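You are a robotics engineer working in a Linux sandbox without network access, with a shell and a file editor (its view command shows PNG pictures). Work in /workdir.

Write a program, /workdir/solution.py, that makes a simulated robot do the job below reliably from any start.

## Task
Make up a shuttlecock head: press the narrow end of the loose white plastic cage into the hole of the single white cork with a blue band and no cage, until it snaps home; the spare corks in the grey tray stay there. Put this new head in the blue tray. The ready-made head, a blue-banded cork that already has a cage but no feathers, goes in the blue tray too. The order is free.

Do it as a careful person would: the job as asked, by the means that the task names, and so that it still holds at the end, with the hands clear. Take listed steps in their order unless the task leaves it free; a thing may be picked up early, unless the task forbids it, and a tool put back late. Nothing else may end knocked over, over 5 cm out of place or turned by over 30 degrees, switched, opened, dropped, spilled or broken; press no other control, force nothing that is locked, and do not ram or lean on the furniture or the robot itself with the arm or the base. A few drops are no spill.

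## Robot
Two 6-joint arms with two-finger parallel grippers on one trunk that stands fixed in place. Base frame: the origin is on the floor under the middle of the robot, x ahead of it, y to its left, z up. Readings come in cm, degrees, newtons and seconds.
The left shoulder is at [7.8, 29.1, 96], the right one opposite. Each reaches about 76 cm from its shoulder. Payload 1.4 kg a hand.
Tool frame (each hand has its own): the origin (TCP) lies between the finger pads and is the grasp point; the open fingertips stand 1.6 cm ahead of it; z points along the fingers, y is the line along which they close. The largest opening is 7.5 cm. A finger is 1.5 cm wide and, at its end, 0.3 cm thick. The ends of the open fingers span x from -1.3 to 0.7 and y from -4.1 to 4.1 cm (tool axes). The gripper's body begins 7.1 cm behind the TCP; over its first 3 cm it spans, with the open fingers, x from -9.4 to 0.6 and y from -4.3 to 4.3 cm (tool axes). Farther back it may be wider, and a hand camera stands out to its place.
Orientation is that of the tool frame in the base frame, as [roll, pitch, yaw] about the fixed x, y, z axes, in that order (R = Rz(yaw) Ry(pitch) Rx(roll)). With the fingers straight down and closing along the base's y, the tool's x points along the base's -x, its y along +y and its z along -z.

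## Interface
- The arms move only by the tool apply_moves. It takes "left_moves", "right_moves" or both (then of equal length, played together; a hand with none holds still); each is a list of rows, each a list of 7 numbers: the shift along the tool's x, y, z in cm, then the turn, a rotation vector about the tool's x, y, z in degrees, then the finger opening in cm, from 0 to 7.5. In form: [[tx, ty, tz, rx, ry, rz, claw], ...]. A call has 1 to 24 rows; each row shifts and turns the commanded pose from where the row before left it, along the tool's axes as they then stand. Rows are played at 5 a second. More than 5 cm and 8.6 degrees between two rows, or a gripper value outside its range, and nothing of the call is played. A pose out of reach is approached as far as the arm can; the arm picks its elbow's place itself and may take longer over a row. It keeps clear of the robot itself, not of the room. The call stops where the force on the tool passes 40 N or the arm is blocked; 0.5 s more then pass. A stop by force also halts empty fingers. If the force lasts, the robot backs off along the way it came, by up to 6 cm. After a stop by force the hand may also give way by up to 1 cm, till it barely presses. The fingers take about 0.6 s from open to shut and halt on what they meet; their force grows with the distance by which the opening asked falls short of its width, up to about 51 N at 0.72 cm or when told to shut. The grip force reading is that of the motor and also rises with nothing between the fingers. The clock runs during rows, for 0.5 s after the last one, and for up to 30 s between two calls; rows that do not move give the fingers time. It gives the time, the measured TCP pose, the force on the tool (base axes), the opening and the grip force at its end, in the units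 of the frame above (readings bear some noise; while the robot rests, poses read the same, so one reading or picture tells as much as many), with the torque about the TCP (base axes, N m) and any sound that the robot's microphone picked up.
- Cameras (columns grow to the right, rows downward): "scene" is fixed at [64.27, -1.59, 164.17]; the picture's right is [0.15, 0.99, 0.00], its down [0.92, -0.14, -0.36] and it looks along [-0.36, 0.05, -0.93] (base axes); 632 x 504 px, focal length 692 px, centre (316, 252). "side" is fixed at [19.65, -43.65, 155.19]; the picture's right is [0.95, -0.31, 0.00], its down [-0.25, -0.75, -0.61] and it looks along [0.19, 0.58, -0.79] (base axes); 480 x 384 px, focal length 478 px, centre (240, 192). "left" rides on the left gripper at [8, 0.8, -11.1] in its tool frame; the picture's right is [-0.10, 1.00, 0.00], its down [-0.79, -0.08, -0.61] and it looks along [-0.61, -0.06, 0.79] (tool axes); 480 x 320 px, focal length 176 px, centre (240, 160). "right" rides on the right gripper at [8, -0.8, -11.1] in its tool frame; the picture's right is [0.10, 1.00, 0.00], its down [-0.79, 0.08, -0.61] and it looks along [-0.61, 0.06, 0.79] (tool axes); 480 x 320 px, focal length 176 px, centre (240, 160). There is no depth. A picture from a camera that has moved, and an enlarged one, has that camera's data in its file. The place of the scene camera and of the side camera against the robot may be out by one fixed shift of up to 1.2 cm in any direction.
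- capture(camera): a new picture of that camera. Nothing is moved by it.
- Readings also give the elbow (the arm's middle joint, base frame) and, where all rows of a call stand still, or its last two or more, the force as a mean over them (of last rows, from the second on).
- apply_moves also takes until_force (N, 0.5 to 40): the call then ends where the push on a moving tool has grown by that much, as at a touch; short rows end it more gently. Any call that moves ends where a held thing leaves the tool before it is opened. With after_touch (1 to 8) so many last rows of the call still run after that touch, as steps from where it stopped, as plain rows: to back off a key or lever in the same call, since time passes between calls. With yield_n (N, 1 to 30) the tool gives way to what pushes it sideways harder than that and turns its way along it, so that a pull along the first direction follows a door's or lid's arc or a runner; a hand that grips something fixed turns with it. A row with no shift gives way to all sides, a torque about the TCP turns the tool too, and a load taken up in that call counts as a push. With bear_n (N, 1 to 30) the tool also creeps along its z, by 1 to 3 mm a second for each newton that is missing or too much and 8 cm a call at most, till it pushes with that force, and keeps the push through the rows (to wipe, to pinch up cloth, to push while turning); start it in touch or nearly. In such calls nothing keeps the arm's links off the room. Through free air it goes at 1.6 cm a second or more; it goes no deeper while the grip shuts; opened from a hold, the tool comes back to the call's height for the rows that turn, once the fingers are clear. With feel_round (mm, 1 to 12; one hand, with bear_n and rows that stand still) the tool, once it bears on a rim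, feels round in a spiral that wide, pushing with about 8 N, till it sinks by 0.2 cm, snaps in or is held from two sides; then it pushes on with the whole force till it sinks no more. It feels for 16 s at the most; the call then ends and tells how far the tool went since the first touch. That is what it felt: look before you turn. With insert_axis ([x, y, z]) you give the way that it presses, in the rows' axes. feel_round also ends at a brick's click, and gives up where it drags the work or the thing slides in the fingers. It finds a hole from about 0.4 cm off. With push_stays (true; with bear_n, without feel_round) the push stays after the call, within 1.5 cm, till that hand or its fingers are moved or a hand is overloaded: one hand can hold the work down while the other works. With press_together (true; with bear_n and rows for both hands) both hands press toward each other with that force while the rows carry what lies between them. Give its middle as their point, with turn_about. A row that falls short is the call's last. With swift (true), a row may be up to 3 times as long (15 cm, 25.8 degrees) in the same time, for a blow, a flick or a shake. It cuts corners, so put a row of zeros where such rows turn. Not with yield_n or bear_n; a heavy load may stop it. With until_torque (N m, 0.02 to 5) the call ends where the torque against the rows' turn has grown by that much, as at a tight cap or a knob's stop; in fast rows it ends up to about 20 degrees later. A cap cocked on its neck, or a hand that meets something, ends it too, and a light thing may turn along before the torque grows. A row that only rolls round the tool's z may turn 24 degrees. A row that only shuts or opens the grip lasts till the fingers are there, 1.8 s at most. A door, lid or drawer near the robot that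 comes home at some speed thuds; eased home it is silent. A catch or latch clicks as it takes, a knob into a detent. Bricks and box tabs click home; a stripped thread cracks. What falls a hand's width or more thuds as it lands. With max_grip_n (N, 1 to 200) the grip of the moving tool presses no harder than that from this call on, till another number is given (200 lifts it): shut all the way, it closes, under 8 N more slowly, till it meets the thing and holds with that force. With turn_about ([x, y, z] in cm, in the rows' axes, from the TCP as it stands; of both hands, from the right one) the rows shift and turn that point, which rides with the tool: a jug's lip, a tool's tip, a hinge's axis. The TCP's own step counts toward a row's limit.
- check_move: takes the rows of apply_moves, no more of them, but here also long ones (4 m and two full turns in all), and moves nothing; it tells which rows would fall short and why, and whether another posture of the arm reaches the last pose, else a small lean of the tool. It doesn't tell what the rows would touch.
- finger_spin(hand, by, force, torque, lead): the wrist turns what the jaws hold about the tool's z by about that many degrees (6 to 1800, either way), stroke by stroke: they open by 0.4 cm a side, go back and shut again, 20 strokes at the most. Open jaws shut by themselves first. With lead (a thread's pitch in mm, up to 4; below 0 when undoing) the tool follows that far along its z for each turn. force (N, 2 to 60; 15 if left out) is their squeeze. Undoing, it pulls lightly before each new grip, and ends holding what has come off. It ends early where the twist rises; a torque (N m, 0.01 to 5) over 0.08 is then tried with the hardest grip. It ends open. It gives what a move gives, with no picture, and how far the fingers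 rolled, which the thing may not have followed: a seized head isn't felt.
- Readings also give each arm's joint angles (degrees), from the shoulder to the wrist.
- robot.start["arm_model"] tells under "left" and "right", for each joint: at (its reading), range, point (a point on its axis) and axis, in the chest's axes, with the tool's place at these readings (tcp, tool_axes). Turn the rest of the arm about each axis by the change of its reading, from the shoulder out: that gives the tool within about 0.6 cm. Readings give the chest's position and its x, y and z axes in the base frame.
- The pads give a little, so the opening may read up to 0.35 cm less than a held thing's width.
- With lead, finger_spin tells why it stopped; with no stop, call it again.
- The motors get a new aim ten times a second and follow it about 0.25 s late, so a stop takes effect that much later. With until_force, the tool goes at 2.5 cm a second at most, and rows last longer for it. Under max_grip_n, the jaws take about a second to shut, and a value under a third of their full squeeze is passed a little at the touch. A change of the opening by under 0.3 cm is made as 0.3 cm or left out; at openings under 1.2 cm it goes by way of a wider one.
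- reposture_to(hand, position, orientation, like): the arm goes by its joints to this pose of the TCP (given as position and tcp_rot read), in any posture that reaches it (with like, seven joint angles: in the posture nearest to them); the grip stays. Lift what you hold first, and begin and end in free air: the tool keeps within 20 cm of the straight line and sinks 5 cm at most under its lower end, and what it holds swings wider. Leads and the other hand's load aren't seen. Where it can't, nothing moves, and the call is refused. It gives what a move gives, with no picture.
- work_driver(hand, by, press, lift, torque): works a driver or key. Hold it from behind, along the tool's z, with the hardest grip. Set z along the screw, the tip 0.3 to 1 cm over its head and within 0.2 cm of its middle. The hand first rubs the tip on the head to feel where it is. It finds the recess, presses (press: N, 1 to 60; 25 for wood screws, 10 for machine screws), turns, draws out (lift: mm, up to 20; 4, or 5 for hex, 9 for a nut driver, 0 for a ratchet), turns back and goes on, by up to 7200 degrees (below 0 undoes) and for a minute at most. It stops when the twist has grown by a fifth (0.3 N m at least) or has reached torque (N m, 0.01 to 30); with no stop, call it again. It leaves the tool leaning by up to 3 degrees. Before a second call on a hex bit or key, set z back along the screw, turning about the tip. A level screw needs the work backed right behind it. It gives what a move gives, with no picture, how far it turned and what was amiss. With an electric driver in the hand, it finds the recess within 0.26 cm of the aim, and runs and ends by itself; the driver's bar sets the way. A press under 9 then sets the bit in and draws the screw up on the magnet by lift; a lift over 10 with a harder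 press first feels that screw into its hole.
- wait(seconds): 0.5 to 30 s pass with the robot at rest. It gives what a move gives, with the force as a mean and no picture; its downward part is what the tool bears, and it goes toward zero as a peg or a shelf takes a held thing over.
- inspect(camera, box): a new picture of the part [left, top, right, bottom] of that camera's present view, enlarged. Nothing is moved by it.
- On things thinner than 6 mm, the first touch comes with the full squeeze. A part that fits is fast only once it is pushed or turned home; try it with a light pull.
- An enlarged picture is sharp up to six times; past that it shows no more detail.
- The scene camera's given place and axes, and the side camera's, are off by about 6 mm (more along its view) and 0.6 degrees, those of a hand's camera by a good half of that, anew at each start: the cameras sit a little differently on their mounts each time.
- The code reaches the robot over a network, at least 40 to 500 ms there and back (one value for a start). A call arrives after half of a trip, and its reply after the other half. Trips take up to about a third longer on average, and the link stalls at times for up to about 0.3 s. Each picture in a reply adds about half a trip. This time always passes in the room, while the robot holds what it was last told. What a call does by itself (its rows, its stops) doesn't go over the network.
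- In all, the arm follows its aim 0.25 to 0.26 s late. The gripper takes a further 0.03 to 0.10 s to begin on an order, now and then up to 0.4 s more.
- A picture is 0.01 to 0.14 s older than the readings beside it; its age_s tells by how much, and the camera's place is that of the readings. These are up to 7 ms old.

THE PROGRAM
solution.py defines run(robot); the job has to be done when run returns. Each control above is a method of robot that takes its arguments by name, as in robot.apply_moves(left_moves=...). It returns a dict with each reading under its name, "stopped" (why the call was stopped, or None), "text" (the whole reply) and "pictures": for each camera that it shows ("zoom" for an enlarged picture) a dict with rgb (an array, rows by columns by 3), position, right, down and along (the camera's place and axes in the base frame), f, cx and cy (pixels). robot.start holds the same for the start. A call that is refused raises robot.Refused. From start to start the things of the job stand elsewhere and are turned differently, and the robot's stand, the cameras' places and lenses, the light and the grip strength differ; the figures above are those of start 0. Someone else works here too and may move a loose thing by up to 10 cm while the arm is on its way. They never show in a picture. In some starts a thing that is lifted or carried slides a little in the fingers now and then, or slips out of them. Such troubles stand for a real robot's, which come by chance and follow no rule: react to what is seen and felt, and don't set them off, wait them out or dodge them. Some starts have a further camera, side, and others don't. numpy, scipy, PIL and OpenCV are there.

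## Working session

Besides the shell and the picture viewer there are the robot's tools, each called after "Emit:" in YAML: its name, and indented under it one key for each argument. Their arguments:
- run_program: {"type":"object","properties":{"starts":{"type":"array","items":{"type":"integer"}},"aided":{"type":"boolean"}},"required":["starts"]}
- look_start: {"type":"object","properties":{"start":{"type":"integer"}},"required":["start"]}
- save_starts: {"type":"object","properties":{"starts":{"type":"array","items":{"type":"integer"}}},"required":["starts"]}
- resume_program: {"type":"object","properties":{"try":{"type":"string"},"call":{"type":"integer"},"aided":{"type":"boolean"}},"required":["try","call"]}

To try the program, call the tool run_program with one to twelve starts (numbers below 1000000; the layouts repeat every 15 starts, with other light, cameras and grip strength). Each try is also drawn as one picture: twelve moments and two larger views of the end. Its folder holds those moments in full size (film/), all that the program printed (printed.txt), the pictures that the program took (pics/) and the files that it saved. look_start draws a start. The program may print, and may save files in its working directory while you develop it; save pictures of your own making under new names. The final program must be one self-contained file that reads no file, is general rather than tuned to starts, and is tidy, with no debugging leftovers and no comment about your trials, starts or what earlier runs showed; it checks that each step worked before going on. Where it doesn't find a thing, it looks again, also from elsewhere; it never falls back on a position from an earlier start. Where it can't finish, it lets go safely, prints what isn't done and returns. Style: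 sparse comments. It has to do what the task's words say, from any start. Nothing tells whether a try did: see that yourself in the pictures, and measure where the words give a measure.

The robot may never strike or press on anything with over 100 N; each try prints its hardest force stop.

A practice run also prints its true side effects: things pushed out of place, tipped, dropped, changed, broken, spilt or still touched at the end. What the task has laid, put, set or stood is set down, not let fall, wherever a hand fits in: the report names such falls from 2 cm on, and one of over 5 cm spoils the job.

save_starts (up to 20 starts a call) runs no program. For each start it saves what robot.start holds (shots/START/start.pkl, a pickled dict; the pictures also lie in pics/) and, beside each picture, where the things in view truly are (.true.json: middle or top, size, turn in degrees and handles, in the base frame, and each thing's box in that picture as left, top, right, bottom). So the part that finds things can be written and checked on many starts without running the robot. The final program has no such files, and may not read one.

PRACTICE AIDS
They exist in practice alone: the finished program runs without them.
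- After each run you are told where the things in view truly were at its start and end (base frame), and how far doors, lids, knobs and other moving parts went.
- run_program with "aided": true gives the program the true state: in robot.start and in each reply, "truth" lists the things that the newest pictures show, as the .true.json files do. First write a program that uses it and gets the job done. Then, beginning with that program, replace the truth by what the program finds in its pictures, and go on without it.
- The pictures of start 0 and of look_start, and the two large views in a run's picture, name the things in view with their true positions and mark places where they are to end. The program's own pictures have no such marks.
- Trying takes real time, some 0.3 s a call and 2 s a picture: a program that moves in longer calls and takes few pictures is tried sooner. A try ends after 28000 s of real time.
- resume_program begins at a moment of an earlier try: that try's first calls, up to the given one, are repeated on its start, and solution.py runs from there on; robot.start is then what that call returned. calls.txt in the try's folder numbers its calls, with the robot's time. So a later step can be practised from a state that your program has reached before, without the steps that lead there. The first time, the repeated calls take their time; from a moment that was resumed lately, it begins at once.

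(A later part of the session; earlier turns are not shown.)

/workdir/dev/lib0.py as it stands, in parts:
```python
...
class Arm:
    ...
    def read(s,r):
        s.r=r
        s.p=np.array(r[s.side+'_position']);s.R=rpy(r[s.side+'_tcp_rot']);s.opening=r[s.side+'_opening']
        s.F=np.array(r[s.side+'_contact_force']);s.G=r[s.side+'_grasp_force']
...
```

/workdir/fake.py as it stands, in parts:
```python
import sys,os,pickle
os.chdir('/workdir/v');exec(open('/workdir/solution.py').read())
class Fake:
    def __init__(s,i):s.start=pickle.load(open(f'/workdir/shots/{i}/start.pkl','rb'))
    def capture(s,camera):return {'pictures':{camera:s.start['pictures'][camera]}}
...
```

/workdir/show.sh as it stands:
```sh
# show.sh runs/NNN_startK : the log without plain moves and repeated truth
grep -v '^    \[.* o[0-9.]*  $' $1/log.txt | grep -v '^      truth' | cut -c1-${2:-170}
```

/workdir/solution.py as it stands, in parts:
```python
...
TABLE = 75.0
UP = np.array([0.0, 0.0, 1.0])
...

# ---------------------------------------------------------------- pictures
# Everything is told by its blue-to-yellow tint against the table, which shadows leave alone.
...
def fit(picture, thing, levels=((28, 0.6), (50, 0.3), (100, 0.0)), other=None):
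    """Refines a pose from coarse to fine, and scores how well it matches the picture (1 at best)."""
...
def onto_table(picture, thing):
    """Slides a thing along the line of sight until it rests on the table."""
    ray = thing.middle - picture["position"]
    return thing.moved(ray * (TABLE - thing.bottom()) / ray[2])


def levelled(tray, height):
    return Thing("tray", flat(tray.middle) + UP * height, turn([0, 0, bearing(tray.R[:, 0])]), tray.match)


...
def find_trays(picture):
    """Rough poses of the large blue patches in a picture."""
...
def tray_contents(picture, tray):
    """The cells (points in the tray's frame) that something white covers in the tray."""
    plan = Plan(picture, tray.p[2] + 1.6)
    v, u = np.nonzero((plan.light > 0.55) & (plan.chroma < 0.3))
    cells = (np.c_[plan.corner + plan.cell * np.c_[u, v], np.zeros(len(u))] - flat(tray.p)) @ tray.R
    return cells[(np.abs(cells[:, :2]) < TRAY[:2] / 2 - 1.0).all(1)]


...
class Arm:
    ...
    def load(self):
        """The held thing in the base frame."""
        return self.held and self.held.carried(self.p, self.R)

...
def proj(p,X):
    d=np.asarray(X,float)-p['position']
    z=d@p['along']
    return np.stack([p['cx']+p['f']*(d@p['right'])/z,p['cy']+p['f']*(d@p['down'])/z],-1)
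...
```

```bash
cd /workdir && bash show.sh runs/018_start0; echo; bash show.sh runs/018_start3 | head -20
```

```text
  candidate scene <head [58.01 18.24 76.56] t80 y83 m0.97>
  candidate scene <cork [53.09  9.72 76.58] t0 y162 m0.98>
  candidate scene <cage [45.32 20.36 77.12] t1 y148 m0.97>
SURVEY <head [58.01 18.24 76.56] t80 y83 m0.97> <cork [53.09  9.72 76.58] t0 y162 m0.98> <cage [45.32 20.36 77.12] t1 y148 m0.97> <tray [ 37.29 -15.85  77.  ] t0 y20 m0.9
  closer <head [57.88 17.96 76.86] t81 y83 m0.93>
  track <head [57.77 17.88 76.79] t82 y83 m0.93> shift [-0.11 -0.08 -0.08]
  track <head [57.68 17.86 76.74] t82 y83 m0.92> shift [-0.09 -0.02 -0.04]
  picked; level 75.22 mount [array([-0.01,  0.01,  0.1 ])]
  held <head [-2.57 -0.02  0.25] t98 y-0 m0.89> grip at [-0.15 -0.03 -0.09] 1 spin 2.86 o 3.76
  tray plan (array([ 35.39, -15.1 ,  77.26]), array([-15.69, -15.69, -89.  ]), np.float64(1.1872614163455482))
  held <head [ 2.35  0.35 -6.53] t149 y-6 m0.00> grip at [ 3.62  0.23 -8.62] 12 spin 5.93 o 3.76
  tray by hand <tray [ 37.03 -17.32  77.06] t1 y19 m0.95> shift [-0.28 -1.45 -0.16]
  tray plan [ 35.12 -16.55  77.32] [-15.69 -15.69 -89.  ] 1.20
  touched True above nominal 0.31
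  candidate scene <cork [53.09  9.72 76.58] t0 y148 m0.98>
  candidate scene <cage [45.32 20.36 77.12] t1 y143 m0.98>
  candidate scene <head [28.11 46.86 76.53] t82 y-95 m-0.02>
SURVEY <cork [53.09  9.72 76.58] t0 y148 m0.98> <cage [45.32 20.36 77.12] t1 y143 m0.98> <tray [ 38.16 -15.83  77.  ] t0 y20 m0.84> area 14.31
  closer <cork [53.13  9.22 76.97] t2 y-145 m0.99>
  track <cork [52.98  9.13 76.91] t2 y-159 m0.99> shift [-0.15 -0.09 -0.06]
  track <cork [52.79  9.23 76.92] t2 y-149 m0.99> shift [-0.18  0.1   0.01]
  picked; level 75.34 mount [array([-0.01,  0.02,  0.09])]
  held <cork [-0.14 -0.01  0.24] t179 y159 m0.98> grip at [-0.15 -0.01  0.09] 1 spin 14.13 o 2.61
  held <cork [-0.15 -0.02  0.24] t179 y156 m0.98> grip at [-0.15 -0.02  0.09] 1 spin 14.13 o 2.61
  touched True above nominal -0.17
  candidate scene <cork [41.49 11.36 76.58] t3 y158 m0.98>
  candidate scene <cage [45.33 20.36 77.12] t1 y150 m0.97>
SURVEY <cork [41.49 11.36 76.58] t3 y158 m0.98> <cage [45.33 20.36 77.12] t1 y150 m0.97> <tray [ 38.15 -15.83  77.  ] t0 y20 m0.84> area 14.50
  closer <cage [45.04 19.78 77.29] t1 y-168 m0.99>
  track <cage [44.94 19.79 77.26] t1 y-163 m0.99> shift [-0.09  0.01 -0.04]
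  track <cage [44.86 19.8  77.29] t1 y-159 m0.99> shift [-0.08  0.01  0.04]
  picked; level 75.17 mount [array([-0.02,  0.02,  0.11])]
  held <cage [ 0.22 -0.03  1.7 ] t167 y180 m0.98> grip at [-0.15 -0.03  0.09] 1 spin 8.51 o 3.83
  held <cage [ 0.21 -0.02  1.71] t167 y-180 m0.97> grip at [-0.16 -0.02  0.1 ] 1 spin 9.04 o 3.83
  closer <cork [41.07 10.74 76.82] t0 y124 m0.98>
  line gap 2.31 aside [-0.07 -0.36  0.  ] twist [-0.38  0.22 -0.  ] m 0.96 0.98
  line gap 2.37 aside [-0.2   0.08 -0.  ] twist [ 0.23  0.36 -0.  ] m 0.97 0.99
  line gap 2.06 aside [-0.14  0.26 -0.  ] twist [0.48 0.18 0.  ] m 0.97 0.99
  line gap 1.71 aside [-0.19  0.32 -0.  ] twist [0.53 0.27 0.  ] m 0.95 0.98
  line gap 1.04 aside [0.07 0.08 0.  ] twist [0.1  0.01 0.  ] m 0.92 0.95
  line gap 0.73 aside [0.03 0.1  0.  ] twist [ 0.06 -0.1   0.  ] m 0.91 0.94
  line gap 0.38 aside [0.09 0.08 0.  ] twist [-0.08 -0.43 -0.  ] m 0.90 0.93
  line gap 0.38 aside [0.09 0.08 0.  ] twist [-0.05 -0.46 -0.  ] m 0.91 0.93
  line gap 0.33 aside [0.13 0.06 0.  ] twist [-0.09 -0.49 -0.  ] m 0.90 0.92
  line gap 0.24 aside [-0.15  0.03 -0.  ] twist [ 0.09 -0.05  0.  ] m 0.90 0.93
  line gap 0.27 aside [-0.13  0.01 -0.  ] twist [-0.04 -0.12 -0.  ] m 0.90 0.93
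  line gap 0.20 aside [-0.03 -0.05 -0.  ] twist [-0.08 -0.22 -0.  ] m 0.90 0.92
  seat depth -0.20 force 0.8 aside [0.03 0.05 0.  ]
  seat depth -0.08 force 1.1 aside [-0.3   0.11 -0.  ]
  seat depth -0.04 force 1.8 aside [-0.18  0.19 -0.  ]
  seat depth -0.03 force 2.6 aside [-0.12  0.05 -0.  ]
  seat depth 0.00 force 3.3 aside [-0.04  0.07 -0.  ]
  seat depth -0.01 force 3.3 aside [0.02 0.03 0.  ]
  seat depth 0.38 force 1.7 aside [0.06 0.04 0.  ]
  seat depth 0.41 force 2.4 aside [ 0.34 -0.07  0.  ]
  seat depth 0.39 force 3.2 aside [ 0.3  -0.13  0.  ]
  in line <cage [ 0.29 -0.04  1.6 ] t167 y180 m0.94> cork <cork [ 0.01 -0.   -0.82] t1 y118 m0.79> tilt 0.52
  pushed 9 snap False
  in line <cage [ 0.32 -0.04  1.58] t167 y180 m0.93> cork <cork [ 0.06 -0.02 -0.85] t1 y117 m0.79> tilt 0.64
  pushed 12 snap False
  in line <cage [ 0.32 -0.03  1.57] t167 y180 m0.93> cork <cork [ 0.06 -0.02 -0.82] t1 y127 m0.79> tilt 0.70
  pushed 15 snap False
  in line <cage [ 0.32 -0.04  1.58] t167 y180 m0.93> cork <cork [ 0.09 -0.02 -0.87] t1 y133 m0.79> tilt 0.77
  pushed 17 snap False
  in line <cage [ 0.32 -0.04  1.57] t167 y180 m0.93> cork <cork [ 0.08 -0.03 -0.86] t1 y126 m0.79> tilt 0.84
    [199.2] l p[41.06 10.74 80.74] lag[ 0.71 -0.44  0.88] Fz1.0 o3.83  ['heard: snap']
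  pushed 19 snap True
  lift off <head [ 0.44 -0.03  2.55] t167 y179 m0.80> True
  tray plan (array([ 41.17, -14.88,  80.52]), array([-16.88, -14.87,  27.87]), np.float64(1.4338572682608124))
  held <head [ 5.69  0.14 -5.6 ] t149 y-121 m0.02> grip at [ 5.04 -0.94 -7.7 ] 12 spin 10.57 o 3.83
  tray by hand <tray [ 37.66 -16.96  77.24] t0 y20 m0.86> shift [-0.51 -1.13  0.07]
  tray plan [ 40.68 -16.01  80.76] [-16.88 -14.87  27.87] 1.43
  touched True above nominal 0.71
SURVEY <tray [ 38.17 -15.85  77.  ] t0 y20 m0.77> area 26.38

  candidate scene <head [56.5  11.3  76.59] t80 y84 m0.96>
  candidate scene <cork [40.76  6.33 76.58] t2 y139 m0.98>
  candidate scene <cage [42.99 41.93 76.76] t85 y-54 m0.53>
  candidate scene <cage [41.73 43.83 77.16] t8 y-54 m0.38>
  candidate scene <cage [42.99 41.93 76.75] t85 y-54 m0.54>
  candidate scene <cage [44.04 13.23 77.13] t1 y90 m0.98>
SURVEY <head [56.5  11.3  76.59] t80 y84 m0.96> <cork [40.76  6.33 76.58] t2 y139 m0.98> <cage [44.04 13.23 77.13] t1 y90 m0.98> <tray [ 36.27 -21.96  77.  ] t0 y36 m0.92
  closer <head [58.37 11.53 77.36] t82 y83 m0.97>
SETBACK the head has moved
  candidate scene <head [56.5  11.3  76.59] t80 y84 m0.96>
  candidate scene <cork [40.76  6.33 76.58] t2 y139 m0.98>
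  candidate scene <cage [41.7  43.84 77.16] t8 y-56 m0.37>
  candidate scene <cage [42.97 41.91 76.75] t85 y-54 m0.52>
  candidate scene <cage [42.99 41.93 76.75] t85 y-54 m0.54>
  candidate scene <cage [44.04 13.23 77.13] t1 y91 m0.98>
SURVEY <head [56.5  11.3  76.59] t80 y84 m0.96> <cork [40.76  6.33 76.58] t2 y139 m0.98> <cage [44.04 13.23 77.13] t1 y91 m0.98> <tray [ 36.27 -21.96  77.  ] t0 y36 m0.92
  closer <head [58.35 11.56 77.38] t82 y83 m0.97>
SETBACK the head has moved
  candidate scene <head [56.5  11.3  76.58] t80 y84 m0.96>
  candidate scene <cork [40.76  6.33 76.58] t2 y136 m0.98>
```

View /workdir/runs/018_start0/film.png

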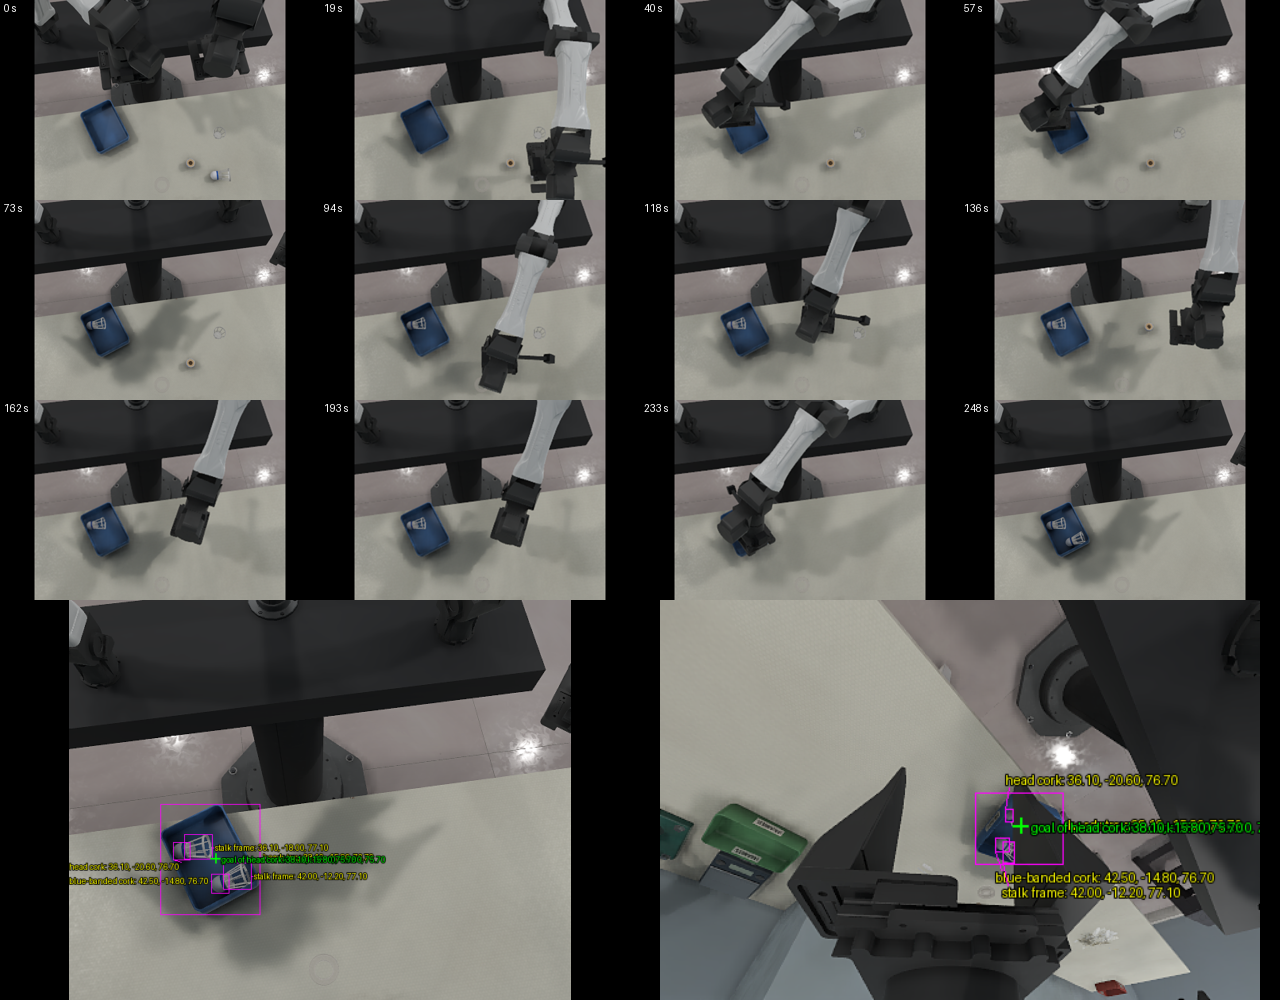

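```bash
cd /workdir && cat > t10.py <<'EOF'
import sys,os,pickle
os.chdir('/workdir/v');exec(open('/workdir/solution.py').read())
tiles=[]
for i in range(20):
    s=pickle.load(open(f'/workdir/shots/{i}/start.pkl','rb'));pic=s['pictures']['scene']
    tr=sorted([fit(pic,t,((40,2),(70,1))) for t in find_trays(pic)],key=lambda t:-t.match)
    if not tr: print(i,'none');continue
    t=levelled(onto_table(pic,tr[0]),TABLE);c=tray_contents(pic,t)
    u,v=proj(pic,t.middle).astype(int);im=np.pad(pic['rgb'],((80,80),(80,80),(0,0)))[v:v+160,u:u+160].copy()
    im=cv2.resize(im,None,fx=1.6,fy=1.6)
    for q in proj(pic,t.p+c@t.R.T+1.6*UP) if len(c) else []:cv2.circle(im,tuple(((q-(u-80,v-80))*1.6).astype(int)),0,(255,0,0))
    cv2.putText(im,f'{i} {t.match:.2f} {len(c)/16:.1f}',(3,15),0,.5,(255,255,0));tiles.append(im)
while len(tiles)%5:tiles.append(0*tiles[0])
cv2.imwrite('trays.png',np.vstack([np.hstack(tiles[i:i+5]) for i in range(0,len(tiles),5)])[...,::-1])
EOF
python3 t10.py; grep -n "" runs/018_start0/log.txt | sed -n '22,50p' | cut -c1-220
```

```text
22:  held <head [-2.57 -0.02  0.25] t98 y-0 m0.89> grip at [-0.15 -0.03 -0.09] 1 spin 2.86 o 3.76
23:  tray plan (array([ 35.39, -15.1 ,  77.26]), array([-15.69, -15.69, -89.  ]), np.float64(1.1872614163455482))
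24:    [35.0] l p[57.59 20.51 81.68] lag[-0.3   0.16 -0.95] Fz-1.9 o3.76  
25:    [40.0] l p[ 35.48 -14.67  81.87] lag[ 0.09  0.43 -0.74] Fz-1.8 o3.76  
26:      truth: blue [52.7, 9.5, 76.1] y122 t0; head [36.0, -18.4, 82.1] y-116 t98; stal [35.9, -15.8, 81.7] y-116 t98; stal [45.0, 20.0, 77.0] y-90 t0
27:  held <head [ 2.35  0.35 -6.53] t149 y-6 m0.00> grip at [ 3.62  0.23 -8.62] 12 spin 5.93 o 3.76
28:  tray by hand <tray [ 37.03 -17.32  77.06] t1 y19 m0.95> shift [-0.28 -1.45 -0.16]
29:  tray plan [ 35.12 -16.55  77.32] [-15.69 -15.69 -89.  ] 1.20
30:    [46.4] l p[ 35.42 -16.41  82.14] lag[0.3  0.14 0.32] Fz-0.5 o3.76  
31:    [48.2] l p[ 35.18 -16.72  79.49] lag[ 0.36 -0.02  1.  ] Fz1.6 o3.76  
32:    [49.2] l p[ 35.17 -16.74  79.24] lag[ 0.36 -0.04  0.99] Fz1.8 o3.76  
33:    [50.5] l p[ 35.12 -16.7   78.54] lag[ 0.3  -0.02  0.54] Fz0.5 o3.76  
34:    [51.5] l p[ 35.03 -16.7   78.42] lag[ 0.2  -0.01  0.67] Fz0.4 o3.76  
35:    [52.5] l p[ 35.02 -16.65  78.13] lag[0.13 0.05 0.63] Fz1.2 o3.76  
36:    [53.4] l p[ 35.01 -16.58  77.77] lag[0.05 0.15 0.52] Fz0.4 o3.76  
37:    [54.4] l p[ 35.14 -16.84  77.71] lag[ 0.11 -0.05  0.72] Fz1.6 o3.76  
38:    [55.4] l p[ 35.15 -16.83  77.66] lag[ 0.11 -0.11  0.91] Fz2.3 o3.76  
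39:    [56.4] l p[ 35.21 -16.77  77.62] lag[ 0.17 -0.11  1.12] Fz3.1 o3.76  
40:    [57.4] l p[ 35.2  -16.8   77.63] lag[ 0.19 -0.17  1.37] Fz2.6 o3.76  
41:  touched True above nominal 0.31
42:    [58.4] l p[ 35.24 -16.76  77.63] lag[ 0.24 -0.13  0.97] Fz2.4 o3.76  
43:    [60.1] l p[ 35.24 -16.8   77.65] lag[ 0.24 -0.17  0.99] Fz2.2 o4.26  
44:    [61.6] l p[ 35.24 -16.8   77.65] lag[ 0.24 -0.17  0.99] Fz2.6 o5.58  
45:    [63.6] l p[ 34.91 -16.38  81.69] lag[-0.1   0.25 -0.97] Fz-1.6 o5.58  
46:    [64.9] l p[ 35.22 -16.84  85.69] lag[ 0.17 -0.21  0.69] Fz-0.4 o5.58  
47:    [70.6] l p[38.8  35.24 94.7 ] lag[ 8.31 -6.15 -2.3 ] Fz0.6 o7.46  
48:    [72.4] l p[30.81 41.25 96.87] lag[ 0.32 -0.14 -0.13] Fz1.3 o7.46  
49:      truth: blue [52.7, 9.5, 76.1] y122 t0; head [36.1, -20.6, 76.7] y86 t82
50:  candidate scene <cork [53.09  9.72 76.58] t0 y148 m0.98>
```

View /workdir/v/trays.png

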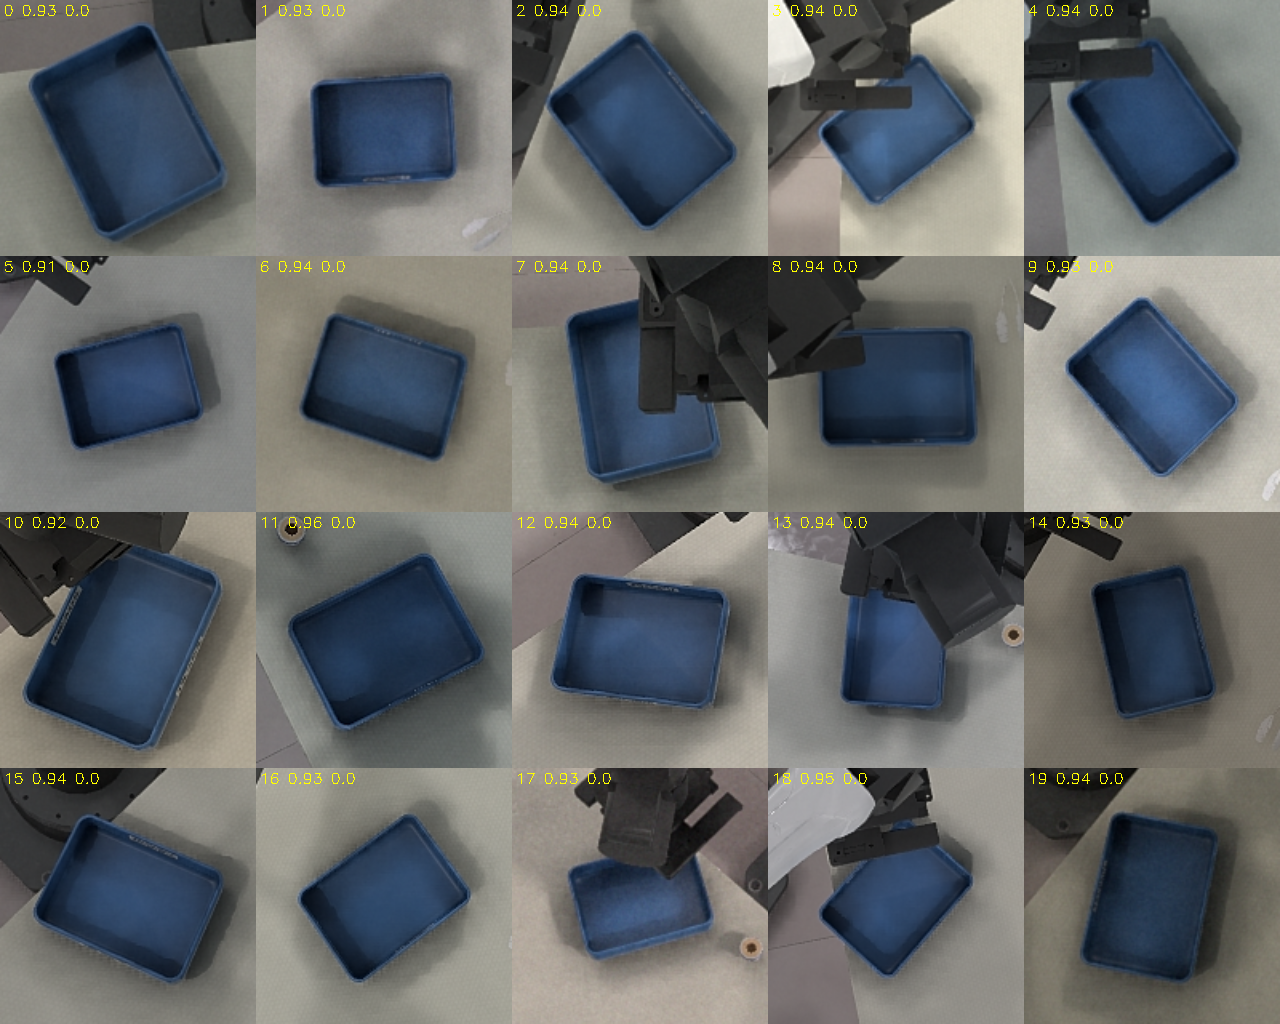

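```bash
cd /workdir && wc -l src/*.py dev/devlib.py && cat build.sh && cat src/a_base.py src/c_shapes.py
```

```text
   70 src/a_base.py
  182 src/b_arm.py
  114 src/c_shapes.py
  297 src/d_vision.py
  111 src/e_plan.py
  499 src/f_job.py
   22 dev/devlib.py
 1295 total
cd /workdir
cat src/a_base.py src/c_shapes.py src/d_vision.py src/b_arm.py src/e_plan.py src/f_job.py dev/devlib.py $1 > solution.py; python3 names.py solution.py
"""Makes up a shuttlecock head and lays it, with the ready-made one, in the blue tray.

Lengths are in cm, angles in degrees and forces in N. A pose is a point and a rotation matrix.
"""
from dataclasses import dataclass
from functools import lru_cache
from itertools import product

import cv2
import numpy as np
from scipy.optimize import least_squares
from scipy.spatial.transform import Rotation

TABLE = 75.0
UP = np.array([0.0, 0.0, 1.0])
FINGERS_DOWN = np.diag([-1.0, 1.0, -1.0])
JOINT_STIFFNESS = np.radians([80, 80, 80, 10, 10, 10])  # N m a degree


class Setback(Exception):
    """A step did not work; the job is taken up again from a fresh look."""


# ---------------------------------------------------------------- geometry

def norm(v):
    return float(np.linalg.norm(v))


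def unit(v):
    return np.asarray(v, float) / max(norm(v), 1e-9)


def flat(v):
    return np.array([v[0], v[1], 0.0])


def heading(degrees):
    return np.array([np.cos(np.radians(degrees)), np.sin(np.radians(degrees)), 0.0])


def bearing(v):
    return float(np.degrees(np.arctan2(v[1], v[0])))


def angle(a, b):
    return float(np.degrees(np.arctan2(norm(np.cross(a, b)), np.dot(a, b))))


def turn(vector):
    return cv2.Rodrigues(np.radians(np.asarray(vector, float)))[0]


def turn_of(R):
    return Rotation.from_matrix(R).as_rotvec(degrees=True)


def swing(a, b):
    """The least rotation that takes direction a to b."""
    axis = np.cross(a, b)
    if norm(axis) < 1e-9:
        axis = np.cross(a, [0.6, 0.8, 0.1])
    return turn(unit(axis) * angle(a, b))


def hand_pose(yaw, lean=0.0, bank=0.0):
    """Fingers down, leaning forward along the yaw and banked to its left."""
    return turn([0, 0, yaw]) @ turn([0, -lean, 0]) @ turn([bank, 0, 0]) @ FINGERS_DOWN


# ---------------------------------------------------------------- shapes
# A part's origin is where cork and cage meet; its z runs from the cork to the cage's wide end.

PEG, RING, CORK = 0.52, 3.25, 2.3
TRAY = np.array([15.0, 11.0, 3.5])
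MIDDLE = {"cage": 1.6, "cork": -0.7, "head": 0.7, "tray": 2.0}
HALF = {"cage": 3.1, "cork": 2.1, "head": 4.0, "tray": 11.0}
RESTING = {"cork": (0, 28, 57, 78, 180), "cage": (0, 79, 180), "head": (0, 81, 180)}
PLASTIC, WHITE, BLUE, TAN, HOLE = range(5)
CHROMA = np.array([0.06, 0.07, 0.45, -0.2, -0.12])

# Bands round the axis: radius and height at one edge, the same at the other, paint, density.
CAGE_BANDS = [(0, -PEG, 0.6, -PEG, PLASTIC, 2.3), (0.6, -PEG, 0.6, 0, PLASTIC, 2.3), (0, 0.04, 1.21, 0.04, PLASTIC, 2.6),
              (1.21, 0, 1.34, 0.99, PLASTIC, 0.5), (1.76, 3.05, 1.9, 3.05, PLASTIC, 0.8),
              (1.83, 3.05, 1.92, 3.42, PLASTIC, 1.7), (1.85, 3.42, 1.99, 3.42, PLASTIC, 0.8)]
DOME = [(1.3 * np.sin(a), -1.0 - 1.3 * np.cos(a)) for a in np.linspace(0, np.pi / 2, 7)]
CORK_BANDS = [(*low, *high, WHITE, 1) for low, high in zip(DOME, DOME[1:])] + [
    (1.3, -1.0, 1.3, -0.47, WHITE, 1), (1.325, -0.47, 1.325, -0.03, BLUE, 1), (1.3, -0.03, 1.3, 0, WHITE, 1),
    (1.3, 0, 1.125, 0, WHITE, 1), (1.125, 0, 0.59, 0, TAN, 1), (0.59, 0, 0, 0, HOLE, 1)]


def lathe(r0, z0, r1, z1, paint, density, step):
    """Samples of a band; each is a point, its normal times its area, an area seen from all sides, and a paint."""
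    m = int(np.ceil(np.hypot(r1 - r0, z1 - z0) / step))
    rings = []
    for i, t in enumerate((np.arange(m) + 0.5) / m):
        r, z = r0 + t * (r1 - r0), z0 + t * (z1 - z0)
        n = max(4, int(np.ceil(2 * np.pi * r / step)))
        a = (np.arange(n) + 0.38 * i) * 2 * np.pi / n
        c, s, k = np.cos(a), np.sin(a), density * 2 * np.pi * r / n / m
        rings.append(np.stack(np.broadcast_arrays(r * c, r * s, z, k * (z1 - z0) * c, k * (z1 - z0) * s, k * (r0 - r1), 0, paint), 1))
    return rings


def ribs(step):
    n = int(3.3 / step)
    t = (np.arange(n) + 0.5) / n
    strands = []
    for a, (out, side) in product(np.arange(8) * np.pi / 4, ((0.068, 0), (-0.068, 0), (0, 0.068), (0, -0.068))):
        r = 1.108 + 0.765 * t + out
        x, y = r * np.cos(a) - side * np.sin(a), r * np.sin(a) + side * np.cos(a)
        strands.append(np.stack(np.broadcast_arrays(x, y, 3.38 * t, 0, 0, 0, 0.155 / n, PLASTIC), 1))
    return strands


def block(size, step):
    """Samples of the top and the walls of a box."""
    n = np.ceil(size / step).astype(int)
    faces = []
    for axis, sign in ((0, 1), (0, -1), (1, 1), (1, -1), (2, 1)):
        ticks = [[sign / 2] if i == axis else (np.arange(n[i]) + 0.5) / n[i] - 0.5 for i in range(3)]
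        points = (np.stack(np.meshgrid(*ticks), -1).reshape(-1, 3) + UP / 2) * size
        rest = np.r_[np.eye(3)[axis] * sign * np.prod(size) / size[axis] / len(points), 0, BLUE]
        faces.append(np.c_[points, np.tile(rest, (len(points), 1))])
    return faces


@lru_cache(None)
def shape(kind, step):
    if kind == "tray":
        return np.vstack(block(TRAY, step))
    if kind == "head":
        return np.vstack([shape("cage", step), shape("cork", step)])
    rings = [ring for band in (CAGE_BANDS if kind == "cage" else CORK_BANDS) for ring in lathe(*band, step)]
    return np.vstack(rings + (ribs(step) if kind == "cage" else []))


@dataclass(eq=False)
class Thing:
    kind: str
    p: np.ndarray
    R: np.ndarray
    match: float = 0.0

    @property
    def axis(self):
        return self.R[:, 2]

    @property
    def tilt(self):
        return angle(self.axis, UP)

    @property
    def upright(self):
        return self.tilt < 15

    @property
    def middle(self):
        return self.at(MIDDLE[self.kind])

    def at(self, height):
        return self.p + self.axis * height

    def points(self):
        return shape(self.kind, 0.5)[:, :3] @ self.R.T + self.p

    def bottom(self):
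        return float(self.points()[:, 2].min())

    def taken_for(self, kind):
        return Thing(kind, self.p, self.R, self.match)

    def moved(self, shift, twist=(0, 0, 0)):
        """The same thing shifted, and turned about its middle."""
        R = turn(twist) @ self.R
        return Thing(self.kind, self.middle + shift - R[:, 2] * MIDDLE[self.kind], R, self.match)

    def seen_from(self, p, R):
        return Thing(self.kind, R.T @ (self.p - p), R.T @ self.R, self.match)

    def carried(self, p, R):
        return Thing(self.kind, R @ self.p + p, R @ self.R, self.match)
```

```bash
cd /workdir && cat src/d_vision.py
```

```text
# ---------------------------------------------------------------- pictures
# Everything is told by its blue-to-yellow tint against the table, which shadows leave alone.

def camera_axes(picture):
    return Rotation.from_matrix(np.array([picture["right"], picture["down"], picture["along"]], float)).as_matrix()


def camera_matrix(picture):
    """Takes a direction in the base frame to a pixel."""
    f = picture["f"]
    return np.array([[f, 0, picture["cx"] - 0.5], [0, f, picture["cy"] - 0.5], [0, 0, 1]]) @ camera_axes(picture)


def resample(picture, homography, size, fine, zone=True):
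    """Brightness and blueness, measured against the table, on a grid that the homography maps into the picture."""
    shrink = np.array([[1 / fine, 0, 0.5 / fine - 0.5], [0, 1 / fine, 0.5 / fine - 0.5], [0, 0, 1]])
    image = cv2.warpPerspective(picture["rgb"].astype(np.float32), homography @ shrink, (size * fine, size * fine),
                                flags=cv2.INTER_LINEAR | cv2.WARP_INVERSE_MAP)
    image = cv2.resize(image, (size, size), interpolation=cv2.INTER_AREA) + 0.01
    light = image.mean(2)
    table = (np.abs(image[..., 2] - image[..., 0]) < 0.35 * light) & (light > 5) & zone
    if table.sum() > 10:
        table &= light > 0.6 * np.percentile(light[table], 80)
        image /= np.median(image[table] / light[table, None], 0) * np.median(light[table])
    else:
        image *= 0
    image = cv2.GaussianBlur(image, (0, 0), 0.9)
    return image.mean(2), image[..., 2] - 0.25 * image[..., 0] - 0.75 * image[..., 1]


def grown(mask, size):
    return cv2.dilate(mask.astype(np.uint8), np.ones((size, size), np.uint8)) > 0


class View:
    """A square cut of a picture, n cells wide, that looks straight at a point."""

    def __init__(self, picture, point, half, n):
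        self.eye = np.array(picture["position"], float)
        ray, camera = unit(point - self.eye), camera_axes(picture)
        right = unit(np.cross(camera[1], ray))
        self.axes = np.array([right, np.cross(ray, right), ray])
        self.n, self.cell = n, 2 * half / n
        self.f = norm(point - self.eye) / self.cell
        fine = int(np.clip(np.ceil(picture["f"] / self.f / max(camera[2] @ ray, 0.3)), 1, 6))
        rays = np.array([[1, 0, (1 - n) / 2], [0, 1, (1 - n) / 2], [0, 0, self.f]])
        self.light, self.blue = resample(picture, camera_matrix(picture) @ self.axes.T @ rays, n, fine)
        self.chroma = self.blue / np.maximum(self.light, 0.4)
        self.grey = np.abs(self.chroma) < 0.13
        self.clear = ~grown((self.light < 0.4) & self.grey, 5 if n > 45 else 3)

    def render(self, thing):
        """How much of each cell each paint covers."""
        samples, n = shape(thing.kind, round(0.7 * self.cell, 2)), self.n
        rays = samples[:, :3] @ thing.R.T + thing.p - self.eye
        local = rays @ self.axes.T
        facing = -np.einsum("ij,ij->i", samples[:, 3:6] @ thing.R.T, rays) / local[:, 2]
        paint = samples[:, 7].astype(int)
        area = (np.where(paint == PLASTIC, np.abs(facing), np.maximum(facing, 0)) + samples[:, 6]) * (self.f / local[:, 2]) ** 2
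        place = np.clip(local[:, :2] / local[:, 2:] * self.f + (n + 1) / 2, 0, n + 0.999)
        cell = place.astype(int)
        u, v = (place - cell).T
        at = (cell[:, 1] * (n + 2) + cell[:, 0]) * 5 + paint
        cover = np.bincount(np.r_[at, at + 5, at + 5 * (n + 2), at + 5 * (n + 3)],
                            np.tile(area, 4) * np.r_[(1 - u) * (1 - v), u * (1 - v), (1 - u) * v, u * v], 5 * (n + 2) ** 2)
        cover = cover.reshape(n + 2, n + 2, 5)[1:-1, 1:-1].astype(np.float32)
        cover[..., PLASTIC] = 1 - np.exp(-cover[..., PLASTIC])
        return cv2.GaussianBlur(cover, (0, 0), 0.9)


def expected_blue(cover):
    plastic = cover[..., PLASTIC]
    return CHROMA[PLASTIC] * plastic + (cover[..., 1:] @ CHROMA[1:]) * (1 - 0.6 * plastic)


def squashed(blue):
    return np.arcsinh(blue / 0.06).astype(np.float32)


def misfit_of(view, kind, other):
    """A function that gives the cell by cell misfit of a pose, with the colours fitted as well."""
    front = view.render(other) if other else np.zeros((view.n, view.n, 5))
    use = view.clear.copy()
    if kind == "cage":
        use &= ~grown(~view.grey, 3) & (front[..., 1:].sum(2) < 0.1)
    if kind == "tray":
        use &= ~grown(front.sum(2) > 0.1, 3)
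    u, v = np.indices(use.shape)[:, use] / view.n - 0.5
    one = np.ones(len(u))

    def regress(columns, values, prior, firmness):
        A, prior = np.column_stack(columns), np.array(prior, float)
        return A @ (prior + np.linalg.solve(A.T @ A + np.diag(firmness), A.T @ (values - A @ prior))) - values

    def misfit(thing):
        cover = view.render(thing)[use]
        if kind == "tray":
            return (cover[:, BLUE] - np.clip(view.chroma[use] / 0.45 - 0.15, 0, 1)) / 0.15
        if kind == "cage":
            return regress([cover[:, PLASTIC], one, u, v], view.chroma[use], [CHROMA[PLASTIC], 0, 0, 0], [view.n ** 2 / 50, .1, .1, .1]) / 0.01
        plastic = np.maximum(cover[:, PLASTIC], front[use][:, PLASTIC])
        bare, veiled = cover[:, 1:] * (1 - plastic[:, None]), cover[:, 2:] * plastic[:, None]
        return regress([plastic, bare, veiled, bare[:, 1] * u, bare[:, 1] * v, one], view.blue[use],
                       [*CHROMA, *(0.2 * CHROMA[2:]), 0, 0, 0], np.full(11, 0.3)) / 0.025

    return misfit, use


def fit(picture, thing, levels=((28, 0.6), (50, 0.3), (100, 0.0)), other=None):
    """Refines a pose from coarse to fine, and scores how well it matches the picture (1 at best)."""
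    for n, spare in levels:
        view = View(picture, thing.middle, HALF[thing.kind] + spare, n)
        misfit, use = misfit_of(view, thing.kind, other)
        firm = np.eye(3) * (3 if n <= 50 else 0.3)
        if thing.kind == "cork":
            firm += 100 * np.outer(thing.axis, thing.axis)
        if thing.kind == "tray":
            firm = np.diag([60, 60, 1])

        def residual(x, start=thing):
            return np.r_[misfit(start.moved(x[:3], 25 * x[3:])), firm @ x[3:], x[:3] * (0.5, 0.5, 4 if start.kind == "tray" else 0.5)]

        def slopes(x):
            h = 0.4 * view.cell / (4 if thing.kind == "tray" else 1)
            return np.stack([(residual(x + e) - residual(x - e)) / (2 * h) for e in h * np.eye(6)], 1)

        x = least_squares(residual, np.zeros(6), slopes, loss="soft_l1", max_nfev=12, ftol=1e-4).x
        thing = thing.moved(x[:3], 25 * x[3:])
    cover = view.render(thing)
    body = cover.sum(2) > 0.15
    near = use & grown(body, 2 * int(0.12 * n / 2) + 1)
    thing.match = 0.0
    if (view.clear & body).sum() < 0.6 * max(body.sum(), 20) or near.sum() < 20:
        return thing
    if thing.kind == "tray":
        thing.match = 1 - float(np.sqrt(np.mean((0.15 * misfit(thing)) ** 2)))
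        return thing
    if other and thing.kind == "cork":
        cover += view.render(other)
    drawn, seen = squashed(expected_blue(cover)[near]), squashed(view.blue[near])
    thing.match = float(np.nan_to_num(np.corrcoef(drawn, seen)[0, 1]))
    band = cover[near][:, BLUE] * (1 - cover[near][:, PLASTIC])
    if band.max() > 0.5 and band @ view.blue[near] < 0.13 * band @ band:
        thing.match *= 0.5
    return thing


def resting_poses(kind, place):
    for tilt in RESTING[kind]:
        for yaw in range(0, 360, 20) if tilt % 180 else (0,):
            thing = Thing(kind, np.zeros(3), turn([0, 0, yaw]) @ turn([0, tilt, 0]))
            yield thing.moved(flat(place - thing.middle) + UP * (place[2] - thing.bottom()))


def recognise(picture, place, reach, kinds=tuple(RESTING)):
    """The part and resting pose that best explain the picture round a place on the table."""
    view = View(picture, place + 1.5 * UP, 4.2 + reach, int((4.2 + reach) * 6))
    seen, clear = squashed(view.blue) * view.clear, view.clear.astype(np.float32)
    pad = int(reach / view.cell)
    best, best_gain = None, 0.0
    for kind in kinds:
        for thing in resting_poses(kind, place):
            drawn = squashed(expected_blue(view.render(thing)))[pad:-pad, pad:-pad]
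            gain = 2 * cv2.matchTemplate(seen, drawn, cv2.TM_CCORR) - cv2.matchTemplate(clear, drawn ** 2, cv2.TM_CCORR)
            _, top, _, (u, v) = cv2.minMaxLoc(gain)
            if top > best_gain:
                ray = thing.middle - view.eye + view.cell * (view.axes[0] * (u - pad) + view.axes[1] * (v - pad))
                best, best_gain = thing.moved(view.eye + ray * (thing.middle[2] - view.eye[2]) / ray[2] - thing.middle), top
    return best


def onto_table(picture, thing):
    """Slides a thing along the line of sight until it rests on the table."""
    ray = thing.middle - picture["position"]
    return thing.moved(ray * (TABLE - thing.bottom()) / ray[2])


def levelled(tray, height):
    return Thing("tray", flat(tray.middle) + UP * height, turn([0, 0, bearing(tray.R[:, 0])]), tray.match)


class Plan:
    """A picture redrawn as a map of a level plane over the table."""
    corner, cell, n = np.array([-10.0, -55.0]), 0.25, 440

    def __init__(self, picture, height):
        grid = np.array([[self.cell, 0, self.corner[0]], [0, self.cell, self.corner[1]], [0, 0, height]])
        grid[:, 2] -= picture["position"]
        homography = camera_matrix(picture) @ grid
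        v, u = np.indices((self.n, self.n))
        self.light, blue = resample(picture, homography, self.n, 2, np.abs(self.corner[0] + self.cell * u - 52) < 18)
        self.light[homography[2, 0] * u + homography[2, 1] * v + homography[2, 2] < 3] = 0
        self.chroma = blue / np.maximum(self.light, 0.4) * (self.light > 0)

    def place(self, u, v):
        return np.r_[self.corner + self.cell * np.array([u, v]), TABLE]

    def spots(self):
        """Places of small things that stand out from the table, the plainest first."""
        hidden = grown((self.light < 0.4) & (np.abs(self.chroma) < 0.13), 3)
        level = np.clip(self.chroma * 500 + 128, 0, 255).astype(np.uint8)
        ground = (cv2.medianBlur(level, 41) - 128.0) / 500
        offset = cv2.GaussianBlur(np.clip(self.chroma - ground, -0.15, 0.15) * ~hidden, (0, 0), 1.5)
        score = cv2.GaussianBlur(np.abs(offset) * (np.abs(ground) < 0.035), (0, 0), 4.5)
        v, u = np.nonzero((score > 0.011) & (score >= cv2.dilate(score, np.ones((11, 11)))))
        return [self.place(u[i], v[i]) for i in np.argsort(-score[v, u])]

    def room(self):
        """How far each cell lies from anything that is not plain table."""
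        plain = (np.abs(cv2.GaussianBlur(self.chroma, (0, 0), 2)) < 0.025) & (self.light > 0.4)
        return cv2.distanceTransform(plain.astype(np.uint8), cv2.DIST_L2, 5) * self.cell


def find_trays(picture):
    """Rough poses of the large blue patches in a picture."""
    rim, foot = Plan(picture, TABLE + TRAY[2]), Plan(picture, TABLE)
    mask = ((rim.chroma > 0.25) & (foot.chroma > 0.25)).astype(np.uint8)
    trays = []
    for outline in cv2.findContours(cv2.morphologyEx(mask, cv2.MORPH_OPEN, np.ones((5, 5))), cv2.RETR_EXTERNAL, cv2.CHAIN_APPROX_SIMPLE)[0]:
        if 0.3 < cv2.contourArea(outline) * rim.cell ** 2 / (TRAY[0] * TRAY[1]) < 1.5:
            centre, _, yaw = cv2.minAreaRect(outline)
            trays += [Thing("tray", rim.place(*centre), turn([0, 0, yaw + quarter])) for quarter in (0, 90)]
    return trays


def tray_contents(picture, tray):
    """The cells (points in the tray's frame) that something white covers in the tray."""
    plan = Plan(picture, tray.p[2] + 1.6)
    v, u = np.nonzero((plan.light > 0.55) & (plan.chroma < 0.3))
    cells = (np.c_[plan.corner + plan.cell * np.c_[u, v], np.zeros(len(u))] - flat(tray.p)) @ tray.R
    return cells[(np.abs(cells[:, :2]) < TRAY[:2] / 2 - 1.0).all(1)]


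class Camera:
    """A fixed camera, or that of an arm, whose place on its mount is then corrected by the fingertips."""

    def __init__(self, robot, name, arm=None):
        self.robot, self.name, self.arm = robot, name, arm
        self.first, self.offsets = robot.start["pictures"][name], []
        if arm:
            self.mount, self.mount_axes = arm.R.T @ (self.first["position"] - arm.p), camera_axes(self.first) @ arm.R

    def corrected(self, picture):
        if not self.arm:
            return picture
        self.arm.R = camera_axes(picture).T @ self.mount_axes
        self.arm.p = picture["position"] - self.arm.R @ self.mount
        offset = np.median(self.offsets, 0) if self.offsets else np.zeros(3)
        return {**picture, "position": picture["position"] + self.arm.R @ offset}

    def calibrate(self, picture):
        sights, misses = [], []
        for side in (-1, 1):
            tip = self.arm.p + self.arm.R @ [0.7, side * (self.arm.opening / 2 + 0.04), 1.6]
            view = View(picture, tip, 1.4, 70)
            labels = cv2.connectedComponents((view.light < 0.55).astype(np.uint8))[1]
            finger = labels == np.bincount(labels[-1][labels[-1] > 0], minlength=1).argmax()
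            top = int(finger.any(1).argmax())
            if finger.mean() > 0.4 or not 6 < top < 58 or finger[top:top + 10].sum(1).max() > 16:
                return
            edge = np.mean([np.nonzero(row)[0][0 if side > 0 else -1] for row in finger[top + 4:top + 10]])
            ray = unit(view.axes.T @ [edge - 34.5, top - 34.5, view.f])
            sights.append(np.eye(3) - np.outer(ray, ray))
            misses.append(sights[-1] @ (tip - picture["position"]))
        offset, residue = np.linalg.lstsq(np.vstack(sights), np.concatenate(misses), rcond=None)[:2]
        if residue.sum() < 0.12 ** 2 and norm(offset) < 1.6:
            self.offsets.append(self.arm.R.T @ offset)

    def whole(self):
        reply = self.robot.capture(camera=self.name)
        log_truth(reply) #DEV
        picture = reply["pictures"][self.name]
        if self.arm and self.arm.opening > 7.2:
            self.corrected(picture)
            self.calibrate(picture)
        return self.corrected(picture)

    def close_up(self, point, half):
        """An enlarged picture that shows half cm to each side of a point."""
        now = self.first
        if self.arm:
            now = {**now, **dict(zip(("right", "down", "along"), self.mount_axes @ self.arm.R.T)), "position": self.arm.p + self.arm.R @ self.mount}
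        ray = point - now["position"]
        right = unit(np.cross(now["down"], ray))
        corners = np.array([ray + half * (a * right + b * unit(np.cross(ray, right))) for a in (-1, 1) for b in (-1, 1)])
        corners = corners @ camera_matrix(now).T
        pixels = corners[:, :2] / np.maximum(corners[:, 2:], 0.1)
        full = np.array(now["rgb"].shape[1::-1])
        size = full * np.clip((np.ptp(pixels, axis=0) / full).max(), 1 / 6, 1)
        if size[0] > 0.85 * full[0]:
            return self.whole()
        low = np.clip((pixels.min(0) + pixels.max(0) - size) / 2, 0, full - size)
        reply = self.robot.inspect(camera=self.name, box=[int(v) for v in (*low, *(low + size))])
        log_truth(reply) #DEV
        return self.corrected(reply["pictures"]["zoom"])
```

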